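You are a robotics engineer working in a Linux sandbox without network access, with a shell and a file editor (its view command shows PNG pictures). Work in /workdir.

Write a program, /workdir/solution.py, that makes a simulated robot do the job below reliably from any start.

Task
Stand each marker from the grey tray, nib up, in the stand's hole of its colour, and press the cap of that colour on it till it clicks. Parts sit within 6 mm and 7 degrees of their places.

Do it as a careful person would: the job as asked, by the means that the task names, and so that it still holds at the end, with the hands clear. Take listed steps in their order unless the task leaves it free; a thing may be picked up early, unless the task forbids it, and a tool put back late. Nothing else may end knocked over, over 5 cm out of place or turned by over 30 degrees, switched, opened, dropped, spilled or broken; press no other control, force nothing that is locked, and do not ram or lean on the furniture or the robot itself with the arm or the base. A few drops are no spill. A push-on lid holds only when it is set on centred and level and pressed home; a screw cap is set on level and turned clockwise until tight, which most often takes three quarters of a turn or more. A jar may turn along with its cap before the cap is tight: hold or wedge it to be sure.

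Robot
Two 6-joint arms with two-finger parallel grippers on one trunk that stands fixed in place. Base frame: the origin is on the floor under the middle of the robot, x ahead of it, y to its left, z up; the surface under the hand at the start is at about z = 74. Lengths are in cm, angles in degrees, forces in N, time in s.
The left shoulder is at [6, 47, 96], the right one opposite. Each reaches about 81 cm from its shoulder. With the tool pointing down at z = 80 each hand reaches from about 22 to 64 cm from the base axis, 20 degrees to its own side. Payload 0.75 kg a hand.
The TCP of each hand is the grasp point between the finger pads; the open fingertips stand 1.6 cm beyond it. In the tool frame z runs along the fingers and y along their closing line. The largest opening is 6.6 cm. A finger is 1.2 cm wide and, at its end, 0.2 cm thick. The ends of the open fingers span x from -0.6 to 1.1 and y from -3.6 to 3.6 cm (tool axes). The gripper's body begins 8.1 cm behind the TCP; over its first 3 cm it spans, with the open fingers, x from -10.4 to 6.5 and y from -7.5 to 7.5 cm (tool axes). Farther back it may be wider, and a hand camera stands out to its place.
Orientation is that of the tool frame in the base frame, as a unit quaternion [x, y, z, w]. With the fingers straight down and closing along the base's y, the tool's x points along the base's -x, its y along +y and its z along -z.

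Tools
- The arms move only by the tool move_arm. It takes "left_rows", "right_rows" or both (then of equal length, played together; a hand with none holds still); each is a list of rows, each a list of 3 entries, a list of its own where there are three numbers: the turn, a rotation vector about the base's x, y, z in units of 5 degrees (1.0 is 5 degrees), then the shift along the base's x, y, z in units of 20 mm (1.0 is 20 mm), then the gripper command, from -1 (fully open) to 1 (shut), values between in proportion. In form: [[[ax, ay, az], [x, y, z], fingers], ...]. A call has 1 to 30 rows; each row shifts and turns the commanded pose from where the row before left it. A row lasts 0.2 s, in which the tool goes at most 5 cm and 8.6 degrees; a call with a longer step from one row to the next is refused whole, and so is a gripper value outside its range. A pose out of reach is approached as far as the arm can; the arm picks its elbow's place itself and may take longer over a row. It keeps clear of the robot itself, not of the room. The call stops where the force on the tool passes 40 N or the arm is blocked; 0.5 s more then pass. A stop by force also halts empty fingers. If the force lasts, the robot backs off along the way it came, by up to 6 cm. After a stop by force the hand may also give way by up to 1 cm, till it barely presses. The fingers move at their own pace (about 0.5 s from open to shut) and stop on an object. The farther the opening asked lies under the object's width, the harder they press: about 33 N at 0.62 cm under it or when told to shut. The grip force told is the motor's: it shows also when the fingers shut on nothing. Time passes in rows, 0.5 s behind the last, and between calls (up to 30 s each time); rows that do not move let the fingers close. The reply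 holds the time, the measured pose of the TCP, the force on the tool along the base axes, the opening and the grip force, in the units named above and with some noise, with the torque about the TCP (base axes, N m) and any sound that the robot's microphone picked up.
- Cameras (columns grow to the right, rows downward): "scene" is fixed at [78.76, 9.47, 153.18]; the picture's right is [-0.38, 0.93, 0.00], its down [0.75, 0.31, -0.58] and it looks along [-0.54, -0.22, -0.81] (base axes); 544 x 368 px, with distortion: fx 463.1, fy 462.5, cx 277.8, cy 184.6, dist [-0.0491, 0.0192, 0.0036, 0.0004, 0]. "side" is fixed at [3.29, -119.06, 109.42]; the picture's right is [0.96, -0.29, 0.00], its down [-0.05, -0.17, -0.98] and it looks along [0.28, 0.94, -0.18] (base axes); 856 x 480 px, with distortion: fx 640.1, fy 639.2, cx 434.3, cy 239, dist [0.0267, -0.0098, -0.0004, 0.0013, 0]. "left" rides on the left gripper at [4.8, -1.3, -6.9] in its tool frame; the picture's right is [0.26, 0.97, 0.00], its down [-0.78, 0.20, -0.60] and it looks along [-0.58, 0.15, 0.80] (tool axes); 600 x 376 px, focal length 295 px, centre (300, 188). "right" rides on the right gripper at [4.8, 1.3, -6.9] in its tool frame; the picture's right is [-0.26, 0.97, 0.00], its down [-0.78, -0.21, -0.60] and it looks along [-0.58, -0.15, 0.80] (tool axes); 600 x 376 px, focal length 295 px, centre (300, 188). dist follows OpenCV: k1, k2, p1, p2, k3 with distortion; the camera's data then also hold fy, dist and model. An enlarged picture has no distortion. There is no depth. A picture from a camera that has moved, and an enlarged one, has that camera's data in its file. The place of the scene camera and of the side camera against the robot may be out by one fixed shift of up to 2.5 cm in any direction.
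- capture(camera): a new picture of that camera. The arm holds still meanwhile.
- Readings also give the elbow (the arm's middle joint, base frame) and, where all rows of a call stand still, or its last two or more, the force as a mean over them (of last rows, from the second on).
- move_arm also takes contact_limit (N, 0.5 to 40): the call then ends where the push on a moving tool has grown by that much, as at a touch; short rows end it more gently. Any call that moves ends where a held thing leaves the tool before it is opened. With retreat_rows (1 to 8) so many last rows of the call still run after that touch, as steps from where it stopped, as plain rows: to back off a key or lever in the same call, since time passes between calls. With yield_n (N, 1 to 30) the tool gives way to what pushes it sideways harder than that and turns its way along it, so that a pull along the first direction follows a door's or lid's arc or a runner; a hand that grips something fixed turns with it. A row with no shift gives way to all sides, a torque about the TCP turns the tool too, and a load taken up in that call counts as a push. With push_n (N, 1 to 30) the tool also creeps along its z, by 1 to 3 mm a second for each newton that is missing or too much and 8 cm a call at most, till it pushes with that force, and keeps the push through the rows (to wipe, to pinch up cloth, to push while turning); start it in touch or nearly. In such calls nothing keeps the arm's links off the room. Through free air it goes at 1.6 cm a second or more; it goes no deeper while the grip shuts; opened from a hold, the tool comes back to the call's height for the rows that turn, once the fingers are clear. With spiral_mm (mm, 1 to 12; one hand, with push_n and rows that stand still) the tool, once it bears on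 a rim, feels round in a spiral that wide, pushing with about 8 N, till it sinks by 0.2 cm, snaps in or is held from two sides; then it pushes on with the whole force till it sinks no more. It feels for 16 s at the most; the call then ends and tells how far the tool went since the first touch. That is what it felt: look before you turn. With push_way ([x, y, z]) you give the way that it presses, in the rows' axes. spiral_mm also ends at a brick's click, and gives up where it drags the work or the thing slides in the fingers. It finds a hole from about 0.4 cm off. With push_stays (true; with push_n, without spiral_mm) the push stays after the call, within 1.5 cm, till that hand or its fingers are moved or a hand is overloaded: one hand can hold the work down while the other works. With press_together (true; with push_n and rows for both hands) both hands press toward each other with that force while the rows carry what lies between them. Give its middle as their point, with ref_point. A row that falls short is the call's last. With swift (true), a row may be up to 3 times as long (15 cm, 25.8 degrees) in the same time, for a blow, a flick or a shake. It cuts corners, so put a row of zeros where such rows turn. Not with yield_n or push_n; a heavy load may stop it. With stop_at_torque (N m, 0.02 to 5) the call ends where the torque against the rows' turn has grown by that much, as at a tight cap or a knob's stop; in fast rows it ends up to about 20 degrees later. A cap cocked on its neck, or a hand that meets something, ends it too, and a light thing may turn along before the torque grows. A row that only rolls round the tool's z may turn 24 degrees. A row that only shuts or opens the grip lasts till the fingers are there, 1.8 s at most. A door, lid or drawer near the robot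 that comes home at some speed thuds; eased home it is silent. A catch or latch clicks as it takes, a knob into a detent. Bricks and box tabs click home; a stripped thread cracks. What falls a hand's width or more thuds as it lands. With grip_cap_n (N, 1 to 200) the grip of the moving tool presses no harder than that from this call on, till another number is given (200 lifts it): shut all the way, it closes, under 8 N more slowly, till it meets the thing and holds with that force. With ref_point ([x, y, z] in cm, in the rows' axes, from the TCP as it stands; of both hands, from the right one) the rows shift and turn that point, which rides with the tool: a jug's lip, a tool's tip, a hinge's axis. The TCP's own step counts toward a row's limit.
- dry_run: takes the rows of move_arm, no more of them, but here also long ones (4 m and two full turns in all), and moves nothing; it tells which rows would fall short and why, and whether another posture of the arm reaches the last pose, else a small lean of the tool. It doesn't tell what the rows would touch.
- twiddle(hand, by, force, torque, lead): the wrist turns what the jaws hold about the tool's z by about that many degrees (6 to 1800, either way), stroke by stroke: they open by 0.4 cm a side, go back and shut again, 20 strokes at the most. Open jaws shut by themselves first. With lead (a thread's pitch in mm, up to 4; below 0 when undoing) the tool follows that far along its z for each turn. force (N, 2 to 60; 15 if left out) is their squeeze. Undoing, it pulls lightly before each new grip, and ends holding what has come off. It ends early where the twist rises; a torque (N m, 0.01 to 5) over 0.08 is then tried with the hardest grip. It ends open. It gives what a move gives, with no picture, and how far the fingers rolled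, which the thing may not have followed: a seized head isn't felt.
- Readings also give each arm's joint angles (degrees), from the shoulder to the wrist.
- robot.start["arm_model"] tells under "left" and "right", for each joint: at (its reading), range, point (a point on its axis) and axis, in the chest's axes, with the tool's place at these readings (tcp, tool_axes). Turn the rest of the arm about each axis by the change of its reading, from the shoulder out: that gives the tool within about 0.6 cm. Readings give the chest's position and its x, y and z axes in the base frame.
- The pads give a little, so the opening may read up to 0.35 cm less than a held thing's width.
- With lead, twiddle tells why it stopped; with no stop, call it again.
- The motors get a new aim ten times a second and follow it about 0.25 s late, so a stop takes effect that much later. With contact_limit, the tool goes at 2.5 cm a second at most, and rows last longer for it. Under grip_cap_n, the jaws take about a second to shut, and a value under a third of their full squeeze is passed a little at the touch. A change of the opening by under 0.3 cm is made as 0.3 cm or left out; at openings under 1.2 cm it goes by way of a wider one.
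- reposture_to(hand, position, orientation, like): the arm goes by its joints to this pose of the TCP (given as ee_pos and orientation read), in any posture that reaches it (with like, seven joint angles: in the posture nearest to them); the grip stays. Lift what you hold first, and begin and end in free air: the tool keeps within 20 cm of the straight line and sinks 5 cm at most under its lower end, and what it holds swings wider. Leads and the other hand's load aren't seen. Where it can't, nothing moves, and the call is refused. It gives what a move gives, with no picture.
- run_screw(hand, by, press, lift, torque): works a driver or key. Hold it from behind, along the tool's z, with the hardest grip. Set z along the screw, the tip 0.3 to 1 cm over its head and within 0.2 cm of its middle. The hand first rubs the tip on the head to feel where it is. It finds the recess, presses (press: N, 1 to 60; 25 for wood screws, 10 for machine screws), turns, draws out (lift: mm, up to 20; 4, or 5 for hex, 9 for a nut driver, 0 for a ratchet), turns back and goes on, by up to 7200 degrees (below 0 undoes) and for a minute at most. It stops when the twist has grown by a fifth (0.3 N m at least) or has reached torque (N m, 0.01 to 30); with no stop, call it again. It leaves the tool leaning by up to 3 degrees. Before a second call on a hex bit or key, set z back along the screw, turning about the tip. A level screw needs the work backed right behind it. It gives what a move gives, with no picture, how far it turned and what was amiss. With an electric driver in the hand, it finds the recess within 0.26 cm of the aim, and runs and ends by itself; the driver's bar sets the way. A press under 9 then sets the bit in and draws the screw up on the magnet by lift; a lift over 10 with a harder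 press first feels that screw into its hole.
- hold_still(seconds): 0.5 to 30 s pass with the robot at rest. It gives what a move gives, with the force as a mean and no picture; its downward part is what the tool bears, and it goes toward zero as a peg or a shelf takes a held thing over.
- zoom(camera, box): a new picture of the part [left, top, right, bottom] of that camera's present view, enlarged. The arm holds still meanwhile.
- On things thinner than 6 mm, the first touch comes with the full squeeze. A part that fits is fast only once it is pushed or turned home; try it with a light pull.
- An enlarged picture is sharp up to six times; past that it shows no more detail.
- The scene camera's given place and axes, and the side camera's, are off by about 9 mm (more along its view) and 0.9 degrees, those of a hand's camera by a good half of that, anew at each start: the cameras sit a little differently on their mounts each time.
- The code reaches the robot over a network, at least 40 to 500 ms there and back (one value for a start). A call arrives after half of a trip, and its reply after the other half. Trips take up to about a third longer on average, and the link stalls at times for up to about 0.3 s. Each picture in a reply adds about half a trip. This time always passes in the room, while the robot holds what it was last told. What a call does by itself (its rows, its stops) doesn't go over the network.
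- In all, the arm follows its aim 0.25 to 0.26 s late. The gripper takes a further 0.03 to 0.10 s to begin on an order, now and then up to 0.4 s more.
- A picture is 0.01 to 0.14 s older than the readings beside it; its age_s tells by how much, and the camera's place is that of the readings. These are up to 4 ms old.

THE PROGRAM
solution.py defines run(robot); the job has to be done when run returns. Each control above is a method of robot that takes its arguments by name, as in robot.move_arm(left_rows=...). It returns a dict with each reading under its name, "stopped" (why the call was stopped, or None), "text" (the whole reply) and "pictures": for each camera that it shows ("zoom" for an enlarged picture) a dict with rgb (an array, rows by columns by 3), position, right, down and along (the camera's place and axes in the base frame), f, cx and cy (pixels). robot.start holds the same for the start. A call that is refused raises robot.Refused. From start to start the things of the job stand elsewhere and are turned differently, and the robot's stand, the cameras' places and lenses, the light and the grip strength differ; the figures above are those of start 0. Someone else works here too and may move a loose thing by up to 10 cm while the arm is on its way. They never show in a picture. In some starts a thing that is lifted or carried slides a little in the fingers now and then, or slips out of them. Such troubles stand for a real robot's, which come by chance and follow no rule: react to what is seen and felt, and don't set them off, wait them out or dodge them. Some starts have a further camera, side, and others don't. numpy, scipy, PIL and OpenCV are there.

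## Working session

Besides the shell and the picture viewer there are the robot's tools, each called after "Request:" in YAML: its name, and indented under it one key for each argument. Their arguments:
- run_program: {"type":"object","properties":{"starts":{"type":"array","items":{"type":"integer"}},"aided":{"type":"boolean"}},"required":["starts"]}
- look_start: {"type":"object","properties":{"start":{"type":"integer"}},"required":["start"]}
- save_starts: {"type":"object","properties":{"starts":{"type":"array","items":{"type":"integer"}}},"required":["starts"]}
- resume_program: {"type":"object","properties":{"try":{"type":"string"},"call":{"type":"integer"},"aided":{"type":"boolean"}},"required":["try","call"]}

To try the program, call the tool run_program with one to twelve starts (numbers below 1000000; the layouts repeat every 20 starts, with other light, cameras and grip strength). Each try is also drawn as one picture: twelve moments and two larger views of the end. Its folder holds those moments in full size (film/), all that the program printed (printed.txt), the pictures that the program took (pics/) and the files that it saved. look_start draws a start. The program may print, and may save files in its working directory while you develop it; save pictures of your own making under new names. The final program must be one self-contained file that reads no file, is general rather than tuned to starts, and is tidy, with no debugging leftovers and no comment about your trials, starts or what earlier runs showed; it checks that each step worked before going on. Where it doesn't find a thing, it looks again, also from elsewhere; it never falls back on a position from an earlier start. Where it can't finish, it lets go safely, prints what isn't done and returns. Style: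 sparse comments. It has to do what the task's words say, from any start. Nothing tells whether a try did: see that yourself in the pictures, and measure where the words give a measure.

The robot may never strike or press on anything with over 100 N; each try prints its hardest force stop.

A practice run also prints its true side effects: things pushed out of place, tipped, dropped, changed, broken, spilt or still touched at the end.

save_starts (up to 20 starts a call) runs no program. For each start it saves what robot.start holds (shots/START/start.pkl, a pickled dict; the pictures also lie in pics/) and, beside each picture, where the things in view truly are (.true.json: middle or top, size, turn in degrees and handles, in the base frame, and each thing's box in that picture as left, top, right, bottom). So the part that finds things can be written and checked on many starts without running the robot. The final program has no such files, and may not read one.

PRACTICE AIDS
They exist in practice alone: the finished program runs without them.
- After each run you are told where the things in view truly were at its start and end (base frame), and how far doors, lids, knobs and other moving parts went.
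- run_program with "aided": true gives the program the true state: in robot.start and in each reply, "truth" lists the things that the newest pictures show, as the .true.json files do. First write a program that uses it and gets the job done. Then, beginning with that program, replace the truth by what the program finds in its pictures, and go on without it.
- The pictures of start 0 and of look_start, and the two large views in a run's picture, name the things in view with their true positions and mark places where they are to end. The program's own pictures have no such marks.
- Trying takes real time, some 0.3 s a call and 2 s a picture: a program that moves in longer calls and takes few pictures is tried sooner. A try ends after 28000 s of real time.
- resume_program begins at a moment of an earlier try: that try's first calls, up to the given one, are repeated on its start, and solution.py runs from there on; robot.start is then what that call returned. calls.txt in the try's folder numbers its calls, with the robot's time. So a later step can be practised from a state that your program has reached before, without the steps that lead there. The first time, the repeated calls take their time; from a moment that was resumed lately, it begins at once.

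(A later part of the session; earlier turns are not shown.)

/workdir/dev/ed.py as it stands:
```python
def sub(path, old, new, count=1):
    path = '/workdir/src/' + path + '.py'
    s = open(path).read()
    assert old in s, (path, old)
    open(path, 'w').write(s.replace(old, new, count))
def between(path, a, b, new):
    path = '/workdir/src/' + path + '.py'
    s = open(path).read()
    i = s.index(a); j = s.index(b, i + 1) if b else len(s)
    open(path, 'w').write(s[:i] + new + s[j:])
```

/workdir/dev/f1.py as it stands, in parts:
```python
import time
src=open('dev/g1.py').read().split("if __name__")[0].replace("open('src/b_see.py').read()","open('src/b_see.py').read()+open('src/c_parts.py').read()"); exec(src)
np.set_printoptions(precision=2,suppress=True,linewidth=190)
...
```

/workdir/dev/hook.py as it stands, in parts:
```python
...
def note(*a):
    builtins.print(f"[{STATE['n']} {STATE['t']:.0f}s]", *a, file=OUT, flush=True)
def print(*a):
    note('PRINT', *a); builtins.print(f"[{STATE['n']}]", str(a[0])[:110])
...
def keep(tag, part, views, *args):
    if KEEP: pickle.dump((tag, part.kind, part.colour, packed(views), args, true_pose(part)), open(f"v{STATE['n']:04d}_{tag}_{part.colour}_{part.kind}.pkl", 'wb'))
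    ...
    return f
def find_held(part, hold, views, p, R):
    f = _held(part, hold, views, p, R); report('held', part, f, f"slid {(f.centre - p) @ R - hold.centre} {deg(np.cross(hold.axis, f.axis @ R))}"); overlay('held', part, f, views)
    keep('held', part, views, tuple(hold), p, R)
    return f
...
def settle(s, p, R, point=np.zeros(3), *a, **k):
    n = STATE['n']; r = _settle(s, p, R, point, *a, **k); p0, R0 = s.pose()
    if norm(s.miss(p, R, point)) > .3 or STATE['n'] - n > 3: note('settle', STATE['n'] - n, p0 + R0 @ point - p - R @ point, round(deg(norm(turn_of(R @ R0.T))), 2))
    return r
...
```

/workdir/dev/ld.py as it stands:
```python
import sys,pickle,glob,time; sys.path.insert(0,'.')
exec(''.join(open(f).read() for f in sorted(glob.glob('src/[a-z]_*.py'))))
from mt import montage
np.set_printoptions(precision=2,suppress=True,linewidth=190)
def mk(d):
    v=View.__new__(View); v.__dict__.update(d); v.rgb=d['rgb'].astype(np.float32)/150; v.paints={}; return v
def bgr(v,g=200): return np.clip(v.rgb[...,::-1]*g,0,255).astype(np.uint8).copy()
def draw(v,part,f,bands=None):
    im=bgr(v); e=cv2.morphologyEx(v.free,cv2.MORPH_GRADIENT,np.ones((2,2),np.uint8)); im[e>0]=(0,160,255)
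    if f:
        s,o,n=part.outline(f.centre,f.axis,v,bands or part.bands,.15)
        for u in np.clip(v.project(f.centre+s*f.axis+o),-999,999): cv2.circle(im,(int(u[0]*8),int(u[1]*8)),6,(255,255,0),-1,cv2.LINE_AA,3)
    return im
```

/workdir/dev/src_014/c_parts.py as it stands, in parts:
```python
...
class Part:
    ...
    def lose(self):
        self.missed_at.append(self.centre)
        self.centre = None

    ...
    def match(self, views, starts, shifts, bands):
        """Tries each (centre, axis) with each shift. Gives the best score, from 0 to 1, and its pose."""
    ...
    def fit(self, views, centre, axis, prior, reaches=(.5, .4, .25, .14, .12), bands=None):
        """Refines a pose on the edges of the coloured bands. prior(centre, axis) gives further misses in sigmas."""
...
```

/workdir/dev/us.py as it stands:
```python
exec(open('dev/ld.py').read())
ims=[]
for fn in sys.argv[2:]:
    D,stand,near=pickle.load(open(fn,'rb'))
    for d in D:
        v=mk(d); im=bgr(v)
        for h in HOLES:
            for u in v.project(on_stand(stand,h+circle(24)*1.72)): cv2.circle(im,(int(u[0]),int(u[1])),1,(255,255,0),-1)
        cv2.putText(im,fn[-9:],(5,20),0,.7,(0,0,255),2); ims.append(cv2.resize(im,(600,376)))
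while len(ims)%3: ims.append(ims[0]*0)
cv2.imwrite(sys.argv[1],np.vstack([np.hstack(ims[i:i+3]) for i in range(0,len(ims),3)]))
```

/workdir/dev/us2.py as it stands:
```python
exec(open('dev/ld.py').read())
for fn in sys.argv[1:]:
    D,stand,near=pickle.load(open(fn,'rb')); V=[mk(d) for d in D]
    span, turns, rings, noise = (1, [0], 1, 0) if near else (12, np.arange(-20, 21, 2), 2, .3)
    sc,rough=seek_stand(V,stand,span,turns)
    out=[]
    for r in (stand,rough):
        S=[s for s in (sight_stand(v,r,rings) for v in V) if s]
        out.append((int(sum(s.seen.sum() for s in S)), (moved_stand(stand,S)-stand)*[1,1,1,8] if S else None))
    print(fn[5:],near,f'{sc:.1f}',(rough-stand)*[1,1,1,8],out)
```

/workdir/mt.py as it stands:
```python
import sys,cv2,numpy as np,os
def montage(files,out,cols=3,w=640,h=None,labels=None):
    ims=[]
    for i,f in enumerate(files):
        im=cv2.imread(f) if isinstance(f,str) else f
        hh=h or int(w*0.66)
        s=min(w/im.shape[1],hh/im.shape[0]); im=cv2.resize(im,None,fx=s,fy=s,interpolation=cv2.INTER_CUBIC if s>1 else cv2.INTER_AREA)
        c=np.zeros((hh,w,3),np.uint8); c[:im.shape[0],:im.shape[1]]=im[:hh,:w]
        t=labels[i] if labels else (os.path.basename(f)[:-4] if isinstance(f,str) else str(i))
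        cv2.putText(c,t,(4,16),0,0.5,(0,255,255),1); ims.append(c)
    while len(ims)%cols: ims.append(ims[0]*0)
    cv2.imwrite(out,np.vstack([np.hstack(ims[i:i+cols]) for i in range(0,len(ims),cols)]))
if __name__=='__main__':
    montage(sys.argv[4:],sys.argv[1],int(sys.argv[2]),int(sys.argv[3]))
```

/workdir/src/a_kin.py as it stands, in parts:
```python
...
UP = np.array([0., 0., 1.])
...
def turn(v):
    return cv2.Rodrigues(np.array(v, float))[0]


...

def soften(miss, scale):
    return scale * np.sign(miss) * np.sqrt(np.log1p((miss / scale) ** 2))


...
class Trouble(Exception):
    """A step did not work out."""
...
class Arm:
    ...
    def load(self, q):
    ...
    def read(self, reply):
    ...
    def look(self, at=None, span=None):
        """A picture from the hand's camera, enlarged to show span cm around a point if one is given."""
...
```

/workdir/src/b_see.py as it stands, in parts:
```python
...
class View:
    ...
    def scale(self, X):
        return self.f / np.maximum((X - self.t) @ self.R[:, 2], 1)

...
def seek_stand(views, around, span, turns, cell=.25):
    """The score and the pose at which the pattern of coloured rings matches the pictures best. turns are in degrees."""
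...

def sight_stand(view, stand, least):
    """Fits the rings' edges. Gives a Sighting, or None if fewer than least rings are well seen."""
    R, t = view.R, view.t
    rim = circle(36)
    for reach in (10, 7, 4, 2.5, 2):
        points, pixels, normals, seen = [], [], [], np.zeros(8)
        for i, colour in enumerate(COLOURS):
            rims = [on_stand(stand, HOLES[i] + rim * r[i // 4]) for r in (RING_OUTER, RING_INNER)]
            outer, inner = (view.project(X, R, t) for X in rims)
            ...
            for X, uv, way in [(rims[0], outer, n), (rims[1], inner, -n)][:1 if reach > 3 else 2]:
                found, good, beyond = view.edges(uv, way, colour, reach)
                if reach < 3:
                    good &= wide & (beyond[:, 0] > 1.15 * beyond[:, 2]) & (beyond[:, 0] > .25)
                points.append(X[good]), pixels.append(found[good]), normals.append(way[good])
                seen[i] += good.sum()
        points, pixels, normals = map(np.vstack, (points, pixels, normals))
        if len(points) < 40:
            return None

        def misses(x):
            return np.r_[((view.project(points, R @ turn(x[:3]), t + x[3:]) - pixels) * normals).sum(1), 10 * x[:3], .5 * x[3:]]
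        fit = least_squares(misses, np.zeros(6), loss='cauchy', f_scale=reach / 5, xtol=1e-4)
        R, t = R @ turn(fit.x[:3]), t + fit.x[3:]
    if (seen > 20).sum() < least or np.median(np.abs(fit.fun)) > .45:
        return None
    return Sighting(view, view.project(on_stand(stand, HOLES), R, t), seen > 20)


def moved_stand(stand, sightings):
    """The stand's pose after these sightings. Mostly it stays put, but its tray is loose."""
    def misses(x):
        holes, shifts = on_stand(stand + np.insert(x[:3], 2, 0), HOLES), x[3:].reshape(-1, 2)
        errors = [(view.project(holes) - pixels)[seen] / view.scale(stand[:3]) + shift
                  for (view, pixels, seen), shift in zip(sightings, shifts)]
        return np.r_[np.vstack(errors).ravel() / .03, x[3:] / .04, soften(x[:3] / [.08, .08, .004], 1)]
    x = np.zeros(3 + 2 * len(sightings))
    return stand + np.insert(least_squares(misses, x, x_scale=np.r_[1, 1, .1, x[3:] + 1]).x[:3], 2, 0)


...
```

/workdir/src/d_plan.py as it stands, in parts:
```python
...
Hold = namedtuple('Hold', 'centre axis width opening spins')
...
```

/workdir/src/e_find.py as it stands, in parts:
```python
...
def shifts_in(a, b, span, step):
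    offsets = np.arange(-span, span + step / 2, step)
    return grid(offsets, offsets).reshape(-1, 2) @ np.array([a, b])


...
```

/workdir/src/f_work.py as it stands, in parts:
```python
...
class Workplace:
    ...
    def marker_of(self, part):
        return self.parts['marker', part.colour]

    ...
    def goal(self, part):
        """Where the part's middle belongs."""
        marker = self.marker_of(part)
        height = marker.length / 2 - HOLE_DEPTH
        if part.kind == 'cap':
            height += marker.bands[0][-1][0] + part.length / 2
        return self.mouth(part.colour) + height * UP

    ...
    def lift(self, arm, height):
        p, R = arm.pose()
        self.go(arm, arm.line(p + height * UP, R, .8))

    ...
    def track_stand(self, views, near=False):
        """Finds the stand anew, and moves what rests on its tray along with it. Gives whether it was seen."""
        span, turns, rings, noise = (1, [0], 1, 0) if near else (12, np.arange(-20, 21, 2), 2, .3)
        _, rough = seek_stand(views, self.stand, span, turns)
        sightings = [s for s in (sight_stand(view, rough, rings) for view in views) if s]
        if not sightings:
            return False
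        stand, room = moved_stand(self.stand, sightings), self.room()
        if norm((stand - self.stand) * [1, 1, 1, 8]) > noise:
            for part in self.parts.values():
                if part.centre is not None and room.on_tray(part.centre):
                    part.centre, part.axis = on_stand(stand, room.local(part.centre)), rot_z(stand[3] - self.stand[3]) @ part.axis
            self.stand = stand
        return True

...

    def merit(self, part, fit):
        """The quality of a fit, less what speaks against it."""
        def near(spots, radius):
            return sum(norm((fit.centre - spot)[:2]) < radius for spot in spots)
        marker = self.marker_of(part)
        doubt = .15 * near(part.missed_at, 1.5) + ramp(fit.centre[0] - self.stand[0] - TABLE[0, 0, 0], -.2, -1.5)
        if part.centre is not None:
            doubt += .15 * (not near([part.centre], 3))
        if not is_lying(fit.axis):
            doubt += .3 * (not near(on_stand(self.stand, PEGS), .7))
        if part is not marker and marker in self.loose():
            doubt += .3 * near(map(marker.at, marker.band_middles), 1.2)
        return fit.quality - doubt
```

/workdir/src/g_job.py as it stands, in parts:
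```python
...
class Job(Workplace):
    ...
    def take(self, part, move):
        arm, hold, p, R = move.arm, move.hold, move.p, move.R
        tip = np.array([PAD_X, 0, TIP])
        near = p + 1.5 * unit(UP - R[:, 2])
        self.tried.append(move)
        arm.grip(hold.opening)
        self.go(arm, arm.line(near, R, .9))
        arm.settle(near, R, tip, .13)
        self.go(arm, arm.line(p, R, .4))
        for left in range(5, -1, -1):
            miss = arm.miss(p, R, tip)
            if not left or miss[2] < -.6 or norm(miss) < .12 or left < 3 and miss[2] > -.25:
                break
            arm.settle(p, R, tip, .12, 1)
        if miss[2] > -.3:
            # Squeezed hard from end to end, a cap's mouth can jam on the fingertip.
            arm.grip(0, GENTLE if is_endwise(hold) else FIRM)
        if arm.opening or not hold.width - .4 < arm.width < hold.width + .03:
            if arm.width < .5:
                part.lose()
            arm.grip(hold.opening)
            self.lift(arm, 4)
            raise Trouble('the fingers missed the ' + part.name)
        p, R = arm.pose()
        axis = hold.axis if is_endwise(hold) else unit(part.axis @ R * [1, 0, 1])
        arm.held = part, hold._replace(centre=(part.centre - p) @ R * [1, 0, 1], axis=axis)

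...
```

```bash
cd /workdir && cat > dev/us3.py <<'E'
exec(open('dev/ld.py').read())
import inspect
src=open('src/b_see.py').read(); a=src.index('def sight_stand'); b=src.index('def moved_stand')
s=src[a:b].replace("        R, t = R @ turn(fit.x[:3]), t + fit.x[3:]\n","        R, t = R @ turn(fit.x[:3]), t + fit.x[3:]; LOG.append((reach,len(points),seen.astype(int).tolist(),round(np.median(np.abs(fit.fun)),2)))\n").replace("            return None\n\n","            LOG.append(('few',reach,len(points))); return None\n\n")
exec(s)
for fn in sys.argv[1:]:
    D,stand,near=pickle.load(open(fn,'rb')); V=[mk(d) for d in D]
    if near:
        LOG=[]; sight_stand(V[0],stand,1); print(fn[5:],f'scale {V[0].scale(stand[:3]+5*UP):.0f}',LOG[-2:])
E
python3 dev/us3.py runs/023*/u0*.pkl 2>&1 | cut -c1-170; python3 dev/us.py view/us1.jpg runs/023_start120/u0329.pkl runs/023_start120/u0359.pkl runs/023_start120/u0445.pkl runs/023_start121/u0376.pkl runs/023_start123/u0345.pkl runs/023_start124/u0189.pkl runs/023_start124/u0224.pkl runs/023_start129/u0346.pkl runs/023_start132/u0184.pkl
```

```text
023_start120/u0329.pkl scale 50 [(2.5, 124, [27, 0, 0, 0, 41, 51, 5, 0], np.float64(0.57)), (2, 125, [27, 0, 0, 0, 41, 52, 5, 0], np.float64(0.54))]
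023_start120/u0359.pkl scale 50 [(2.5, 140, [0, 0, 0, 29, 0, 4, 45, 62], np.float64(0.54)), (2, 138, [0, 0, 0, 28, 0, 4, 44, 62], np.float64(0.45))]
023_start120/u0445.pkl scale 38 [('few', 10, 0)]
023_start121/u0376.pkl scale 50 [(2.5, 142, [0, 0, 0, 27, 0, 6, 47, 62], np.float64(0.6)), (2, 142, [0, 0, 0, 27, 0, 6, 47, 62], np.float64(0.54))]
023_start121/u0782.pkl scale 39 [('few', 10, 5)]
023_start123/u0247.pkl scale 43 [('few', 10, 6)]
023_start123/u0345.pkl scale 49 [(2.5, 137, [21, 0, 0, 0, 61, 51, 4, 0], np.float64(0.45)), (2, 136, [21, 0, 0, 0, 61, 50, 4, 0], np.float64(0.52))]
023_start123/u0410.pkl scale 43 [(2.5, 137, [0, 0, 19, 8, 0, 0, 45, 65], np.float64(0.48)), (2, 138, [0, 0, 19, 8, 0, 0, 46, 65], np.float64(0.48))]
023_start124/u0189.pkl scale 43 [(2.5, 192, [0, 0, 0, 33, 0, 53, 43, 63], np.float64(0.53)), (2, 194, [0, 0, 0, 33, 0, 54, 44, 63], np.float64(0.52))]
023_start124/u0224.pkl scale 50 [(2.5, 142, [26, 0, 0, 0, 63, 48, 5, 0], np.float64(0.45)), (2, 144, [25, 0, 0, 0, 63, 51, 5, 0], np.float64(0.48))]
023_start124/u0345.pkl scale 50 [(2.5, 135, [0, 0, 0, 21, 0, 4, 49, 61], np.float64(0.6)), (2, 137, [0, 0, 0, 22, 0, 5, 49, 61], np.float64(0.56))]
023_start124/u0349.pkl scale 52 [(2.5, 133, [0, 0, 0, 36, 0, 0, 40, 57], np.float64(0.46)), (2, 132, [0, 0, 0, 36, 0, 0, 39, 57], np.float64(0.48))]
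023_start124/u0353.pkl scale 50 [(2.5, 137, [0, 0, 0, 22, 0, 4, 50, 61], np.float64(0.59)), (2, 137, [0, 0, 0, 22, 0, 4, 48, 63], np.float64(0.54))]
023_start124/u0467.pkl scale 50 [(2.5, 132, [0, 0, 0, 22, 0, 4, 50, 56], np.float64(0.47)), (2, 139, [0, 0, 0, 22, 0, 4, 52, 61], np.float64(0.45))]
023_start124/u0498.pkl scale 49 [('few', 10, 12)]
023_start124/u0504.pkl scale 52 [('few', 10, 5)]
023_start124/u0510.pkl scale 50 [('few', 10, 12)]
023_start129/u0346.pkl scale 43 [(2.5, 240, [0, 0, 28, 57, 6, 50, 37, 62], np.float64(0.49)), (2, 243, [0, 0, 28, 60, 6, 49, 38, 62], np.float64(0.46))]
023_start129/u0404.pkl scale 33 [('few', 10, 0)]
023_start129/u0514.pkl scale 50 [(2.5, 113, [0, 0, 0, 22, 0, 6, 48, 37], np.float64(0.47)), (2, 114, [0, 0, 0, 23, 0, 6, 48, 37], np.float64(0.47))]
023_start132/u0184.pkl scale 41 [(2.5, 223, [28, 5, 0, 0, 71, 53, 63, 3], np.float64(0.5)), (2, 224, [29, 5, 0, 0, 71, 53, 63, 3], np.float64(0.5))]
023_start132/u0217.pkl scale 36 [('few', 10, 6)]
023_start132/u0456.pkl scale 50 [(2.5, 136, [0, 0, 0, 25, 0, 5, 47, 59], np.float64(0.65)), (2, 137, [0, 0, 0, 25, 0, 5, 48, 59], np.float64(0.68))]
```

View /workdir/view/us1.jpg

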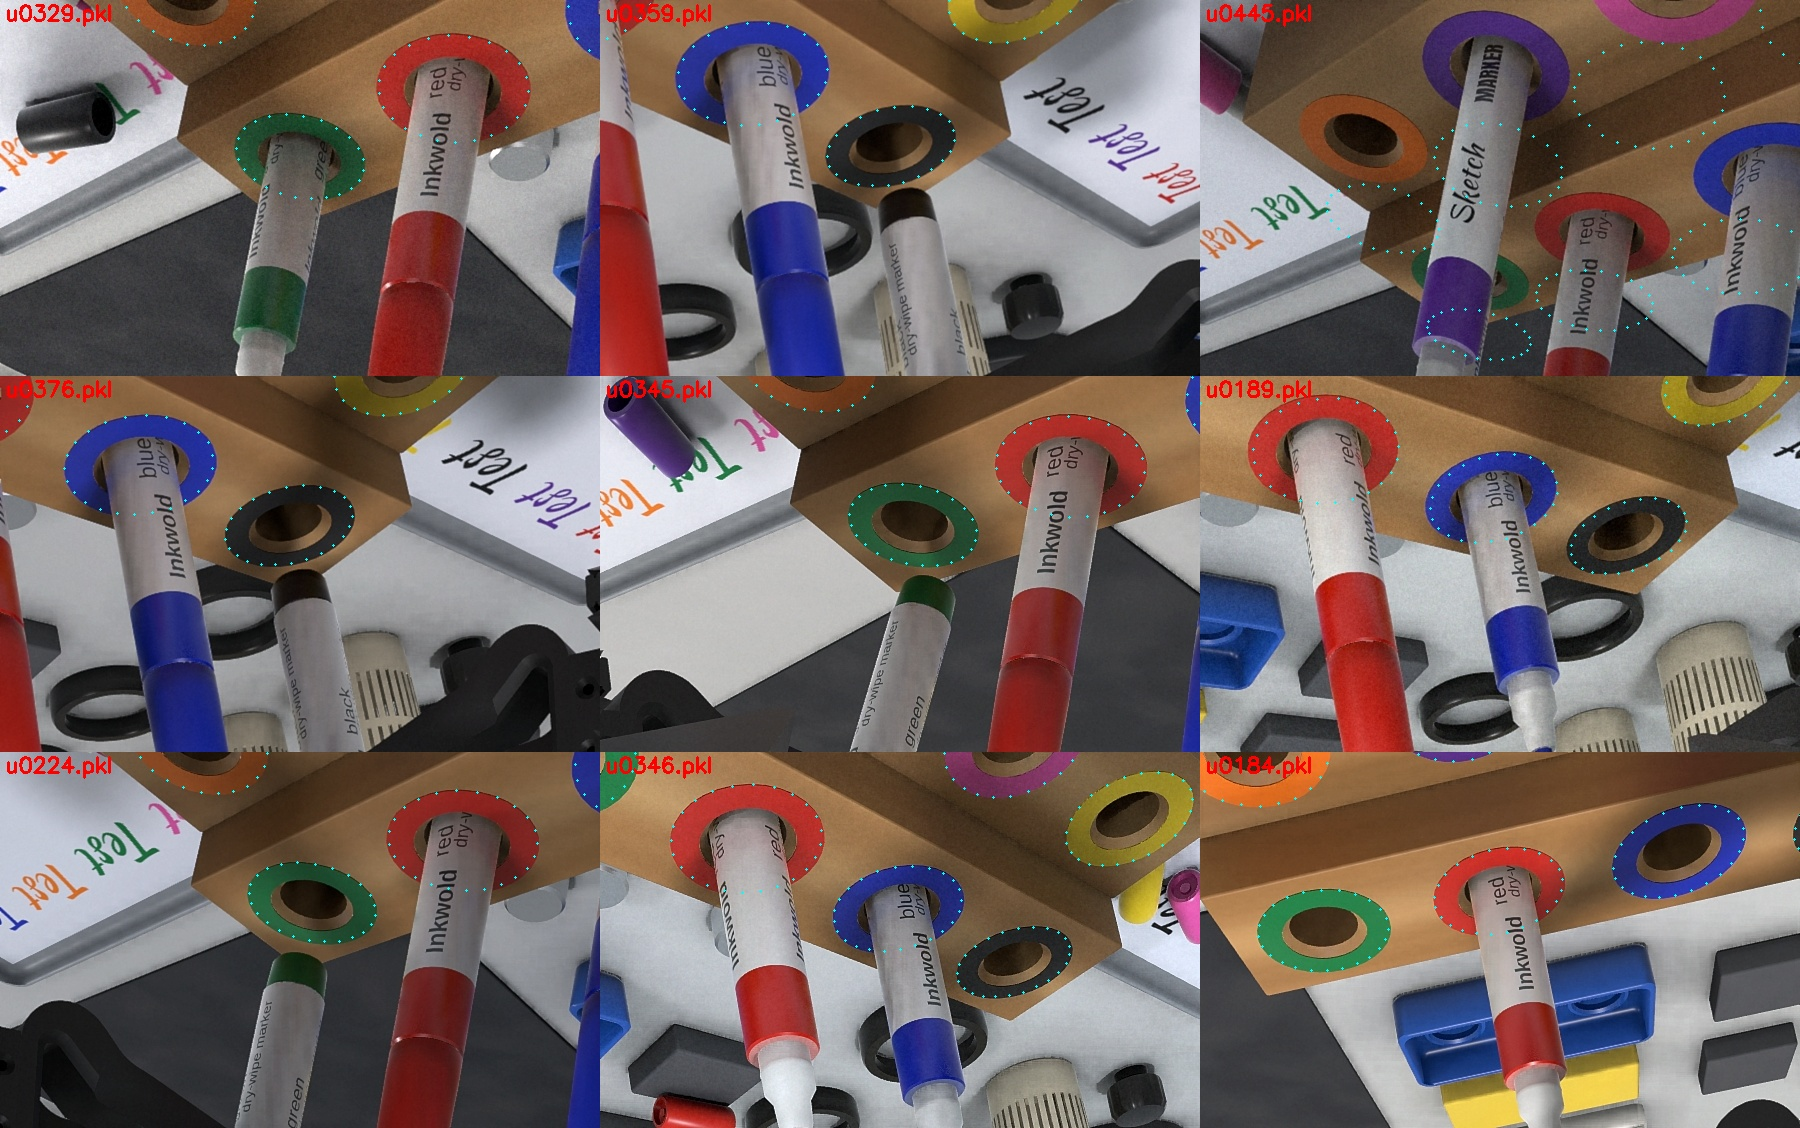

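```bash
cd /workdir && cp -r src dev/src_023 && cat dev/ed.py && python3 - <<'E'
exec(open('dev/ed.py').read())
sub('src/b_see.py',"np.median(np.abs(fit.fun)) > .45:","np.median(np.abs(fit.fun)) > np.hypot(.4, .016 * view.scale(stand[:3])):")
sub('src/f_work.py',"""        _, rough = seek_stand(views, self.stand, span, turns)
        sightings = [s for s in (sight_stand(view, rough, rings) for view in views) if s]
""","""        sightings = max(([s for s in (sight_stand(view, rough, rings) for view in views) if s]
                         for rough in (self.stand, seek_stand(views, self.stand, span, turns)[1])),
                        key=lambda sightings: sum(s.seen.sum() for s in sightings))
""")
E
python3 dev/us2.py runs/023*/u0*.pkl 2>&1 | cut -c1-120 | awk '{print $1,$2,$8,$9,$10,$11,$12,$13,$14}' | head -40
```

```text
def sub(path, old, new, count=1):
    path = '/workdir/src/' + path + '.py'
    s = open(path).read()
    assert old in s, (path, old)
    open(path, 'w').write(s.replace(old, new, count))
def between(path, a, b, new):
    path = '/workdir/src/' + path + '.py'
    s = open(path).read()
    i = s.index(a); j = s.index(b, i + 1) if b else len(s)
    open(path, 'w').write(s[:i] + new + s[j:])
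023_start120/u0329.pkl True [(0, None), (0, None)]   
023_start120/u0359.pkl True [(0, None), (0, None)]   
023_start120/u0361.pkl False [(4, array([ 0.03, -0.01, 0. , 0.02])),
023_start120/u0445.pkl True ] [(0, None), (0, None)]  
023_start121/u0376.pkl True ] [(0, None), (0, None)]  
023_start121/u0782.pkl True ] [(0, None), (0, None)]  
023_start123/u0247.pkl True 0. ] [(0, None), (0, None)] 
023_start123/u0345.pkl True [(0, None), (0, None)]   
023_start123/u0410.pkl True ] [(0, None), (0, None)]  
023_start124/u0189.pkl True 0. ] [(0, None), (0, None)] 
023_start124/u0224.pkl True [(0, None), (0, None)]   
023_start124/u0345.pkl True [(0, None), (0, None)]   
023_start124/u0347.pkl False [(4, array([0.03, 0.01, 0. , 0. ])),
023_start124/u0349.pkl True [(0, None), (0, None)]   
023_start124/u0351.pkl False [(3, array([ 0.02, -0. , 0. ,
023_start124/u0353.pkl True [(0, None), (0, None)]   
023_start124/u0355.pkl False [(3, array([ 0.02, -0.02, 0. , -0.
023_start124/u0467.pkl True [(0, None), (0, None)]   
023_start124/u0469.pkl False [(4, array([ 0.04, -0.01, 0. , 0.
023_start124/u0498.pkl True ] [(0, None), (0, None)]  
023_start124/u0500.pkl False [(0, None), (0, None)]   
023_start124/u0504.pkl True ] [(0, None), (0, None)]  
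023_start124/u0506.pkl False [(0, None), (0, None)]   
023_start124/u0510.pkl True ] [(0, None), (0, None)]  
023_start124/u0512.pkl False [(0, None), (0, None)]   
023_start129/u0346.pkl True [(0, None), (0, None)]   
023_start129/u0404.pkl True 0. ] [(0, None), (0, None)] 
023_start129/u0514.pkl True [(0, None), (0, None)]   
023_start129/u0516.pkl False [(2, array([-0., -0., 0., -0.])), (0, None)]
023_start132/u0184.pkl True [(0, None), (0, None)]   
023_start132/u0217.pkl True 0. ] [(0, None), (0, None)] 
023_start132/u0456.pkl True [(0, None), (0, None)]   
023_start132/u0458.pkl False [(4, array([-0.01, -0.01, 0. , -0.01])), (0,Traceback (most recent call last):
  File "<stdin>", line 2, in <module>
  File "<string>", line 3, in sub
FileNotFoundError: [Errno 2] No such file or directory: '/workdir/src/src/b_see.py.py'
```

```bash
cd /workdir && python3 - <<'E'
exec(open('dev/ed.py').read())
sub('b_see',"np.median(np.abs(fit.fun)) > .45:","np.median(np.abs(fit.fun)) > np.hypot(.4, .016 * view.scale(stand[:3])):")
sub('f_work',"""        _, rough = seek_stand(views, self.stand, span, turns)
        sightings = [s for s in (sight_stand(view, rough, rings) for view in views) if s]
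""","""        sightings = max(([s for s in (sight_stand(view, rough, rings) for view in views) if s]
                         for rough in (self.stand, seek_stand(views, self.stand, span, turns)[1])),
                        key=lambda sightings: sum(s.seen.sum() for s in sightings))
""")
E
python3 dev/us2.py runs/023*/u0*.pkl 2>&1 | sed 's/ [0-9.]* \[[^]]*\] \[/ /' | cut -c1-90
cat > dev/own.py <<'E'
exec(open('dev/ld.py').read())
from multiprocessing import Pool
def one(fn):
    tag,kind,colour,D,(hold,p,R),t=pickle.load(open(fn,'rb')); part=Part(kind,colour); hold=Hold(*hold); v=mk(D[-1])
    qs=[find_held(part,hold._replace(centre=hold.centre+s*hold.axis),[v],p,R).quality for s in (0,2.5,-2.5,4,-4)]
    return fn[5:],qs
if __name__=='__main__':
    for fn,qs in Pool(2).imap(one,sys.argv[1:]): print(fn,np.array(qs),flush=True)
E
python3 dev/own.py runs/023_start12[01]/v*held*marker.pkl runs/023_start132/v*held*marker.pkl
```

```text
023_start120/u0329.pkl True (3, array([-0.02,  0.01,  0.  , -0.  ])), (3, array([-0.02,  0
023_start120/u0359.pkl True (3, array([ 0.  , -0.04,  0.  ,  0.01])), (3, array([ 0.  , -0
023_start120/u0361.pkl False (4, array([ 0.03, -0.01,  0.  ,  0.02])), (0, None)]
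023_start120/u0445.pkl True (0, None), (0, None)]
023_start121/u0376.pkl True (3, array([-0.01,  0.01,  0.  , -0.  ])), (3, array([0.  , 0.0
023_start121/u0782.pkl True (0, None), (0, None)]
023_start123/u0247.pkl True (0, None), (0, None)]
023_start123/u0345.pkl True (3, array([-0.03,  0.03,  0.  , -0.  ])), (3, array([-0.03,  0
023_start123/u0410.pkl True (2, array([0.14, 0.09, 0.  , 0.  ])), (2, array([0.14, 0.09, 0
023_start124/u0189.pkl True (4, array([ 0.  , -0.09,  0.  , -0.01])), (4, array([ 0.  , -0
023_start124/u0224.pkl True (3, array([-0.01, -0.01,  0.  , -0.  ])), (3, array([-0.01, -0
023_start124/u0345.pkl True (3, array([ 0.04, -0.  ,  0.  ,  0.  ])), (3, array([ 0.04, -0
023_start124/u0347.pkl False (4, array([0.03, 0.01, 0.  , 0.  ])), (0, None)]
023_start124/u0349.pkl True (3, array([0.03, 0.  , 0.  , 0.  ])), (3, array([0.03, 0.  , 0
023_start124/u0351.pkl False (3, array([ 0.02, -0.  ,  0.  , -0.  ])), (0, None)]
023_start124/u0353.pkl True (3, array([ 0.03, -0.03,  0.  ,  0.  ])), (3, array([ 0.03, -0
023_start124/u0355.pkl False (3, array([ 0.02, -0.02,  0.  , -0.  ])), (0, None)]
023_start124/u0467.pkl True (3, array([ 0.04, -0.02,  0.  , -0.  ])), (3, array([ 0.04, -0
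023_start124/u0469.pkl False (4, array([ 0.04, -0.01,  0.  ,  0.  ])), (0, None)]
023_start124/u0498.pkl True (0, None), (0, None)]
023_start124/u0500.pkl False (0, None), (0, None)]
023_start124/u0504.pkl True (0, None), (0, None)]
023_start124/u0506.pkl False (0, None), (0, None)]
023_start124/u0510.pkl True (0, None), (0, None)]
023_start124/u0512.pkl False (0, None), (0, None)]
023_start129/u0346.pkl True (5, array([-0.01, -0.01,  0.  ,  0.01])), (5, array([-0.01, -0
023_start129/u0404.pkl True (0, None), (0, None)]
023_start129/u0514.pkl True (3, array([ 0.03, -0.06,  0.  ,  0.  ])), (3, array([ 0.03, -0
023_start129/u0516.pkl False (2, array([-0., -0.,  0., -0.])), (0, None)]
023_start132/u0184.pkl True (4, array([-0.01, -0.01,  0.  ,  0.01])), (4, array([-0.01, -0
023_start132/u0217.pkl True (0, None), (0, None)]
023_start132/u0456.pkl True (3, array([-0.02, -0.01,  0.  , -0.01])), (3, array([-0.02, -0
023_start132/u0458.pkl False (4, array([-0.01, -0.01,  0.  , -0.01])), (0, None)]
023_start120/v0097_held_red_marker.pkl [0.67 0.64 0.18 0.   0.09]
023_start120/v0170_held_blue_marker.pkl [0.71 0.23 0.09 0.74 0.  ]
023_start120/v0281_held_green_marker.pkl [0.54 0.59 0.27 0.57 0.  ]
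023_start120/v0365_held_black_marker.pkl [0.63 0.4  0.12 0.14 0.08]
023_start120/v0420_held_purple_marker.pkl [0.6  0.62 0.4  0.17 0.  ]
023_start120/v0573_held_pink_marker.pkl [0.6  0.67 0.11 0.16 0.  ]
023_start120/v0722_held_orange_marker.pkl [0.53 0.51 0.51 0.2  0.  ]
023_start120/v0780_held_yellow_marker.pkl [0.61 0.   0.34 0.   0.  ]
023_start121/v0099_held_red_marker.pkl [0.76 0.82 0.11 0.   0.  ]
023_start121/v0186_held_blue_marker.pkl [0.65 0.23 0.1  0.72 0.  ]
023_start121/v0317_held_green_marker.pkl [0.63 0.34 0.34 0.69 0.  ]
023_start121/v0380_held_black_marker.pkl [0.91 0.02 0.14 0.   0.05]
023_start121/v0752_held_pink_marker.pkl [0.62 0.61 0.62 0.   0.  ]
023_start121/v0885_held_orange_marker.pkl [0.43 0.45 0.16 0.19 0.  ]
023_start121/v0968_held_yellow_marker.pkl [0.7 0.  0.  0.  0. ]
023_start121/v0976_held_yellow_marker.pkl [0.7  0.   0.26 0.   0.  ]
023_start132/v0092_held_red_marker.pkl [0.3  0.   0.3  0.69 0.05]
023_start132/v0096_held_red_marker.pkl [0.3  0.   0.3  0.61 0.08]
023_start132/v0100_held_red_marker.pkl [0.3  0.   0.3  0.56 0.05]
023_start132/v0158_held_red_marker.pkl [0.53 0.34 0.41 0.19 0.11]
023_start132/v0277_held_blue_marker.pkl [0.76 0.35 0.18 0.   0.  ]
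023_start132/v0386_held_green_marker.pkl [0.46 0.25 0.06 0.41 0.  ]
023_start132/v0462_held_black_marker.pkl [0.66 0.72 0.11 0.   0.01]
023_start132/v0544_held_purple_marker.pkl [0.59 0.6  0.42 0.3  0.  ]
023_start132/v0996_held_orange_marker.pkl [0.55 0.55 0.34 0.26 0.  ]
023_start132/v1058_held_yellow_marker.pkl [0.5  0.62 0.53 0.13 0.  ]
```

```bash
cd /workdir && python3 - <<'E'
exec(open('dev/ed.py').read())
sub('g_job',"""        arm.settle(near, R, tip, .13)
""","""        arm.settle(near, R, tip, .13)
        if not near_any(part.centre, part.missed_at, 1.5) and presence(part, arm.look()) < .15:
            part.lose()
            self.lift(arm, 4)
            raise Trouble('the %s has moved' % part.name)
""")
sub('e_find',"""def find_held(""","""def presence(part, view):
    \"\"\"From 0 to 1: how clearly a view shows the part where it is thought to be.\"\"\"
    shifts = shifts_in(view.R[:, 0], view.R[:, 1], .4, .2)
    return part.match([view], [(part.centre, part.axis)], shifts, part.bands[:2])[0]


def find_held(""")
sub('a_kin',"""def soften(""","""def near_any(point, spots, radius):
    return sum(norm((point - spot)[:2]) < radius for spot in spots)


def soften(""")
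between('f_work',"        def near(spots, radius):","        marker = self.marker_of(part)\n        doubt","")
s=open('src/f_work.py').read()
i=s.index('    def merit')
s=s[:i]+s[i:].replace('near(','near_any(fit.centre, ')
open('src/f_work.py','w').write(s)
E
tail -14 src/f_work.py
cat >> dev/hook.py <<'E'
_presence = presence
def presence(part, view):
    r = _presence(part, view); note('presence', part.name, f'{r:.2f}'); keep('pres', part, [view], part.centre, part.axis); return r
E
./mk.sh dev/hook.py; du -sh runs; df -h /workdir | tail -1
```

```text
                if merit > .4:
                    part.note(fits, .15)

    def merit(self, part, fit):
        """The quality of a fit, less what speaks against it."""
        marker = self.marker_of(part)
        doubt = .15 * near_any(fit.centre, part.missed_at, 1.5) + ramp(fit.centre[0] - self.stand[0] - TABLE[0, 0, 0], -.2, -1.5)
        if part.centre is not None:
            doubt += .15 * (not near_any(fit.centre, [part.centre], 3))
        if not is_lying(fit.axis):
            doubt += .3 * (not near_any(fit.centre, on_stand(self.stand, PEGS), .7))
        if part is not marker and marker in self.loose():
            doubt += .3 * near_any(fit.centre, map(marker.at, marker.band_middles), 1.2)
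        return fit.quality - doubt
14G	runs
/dev/vda        252G   16G   66G  20% /
```

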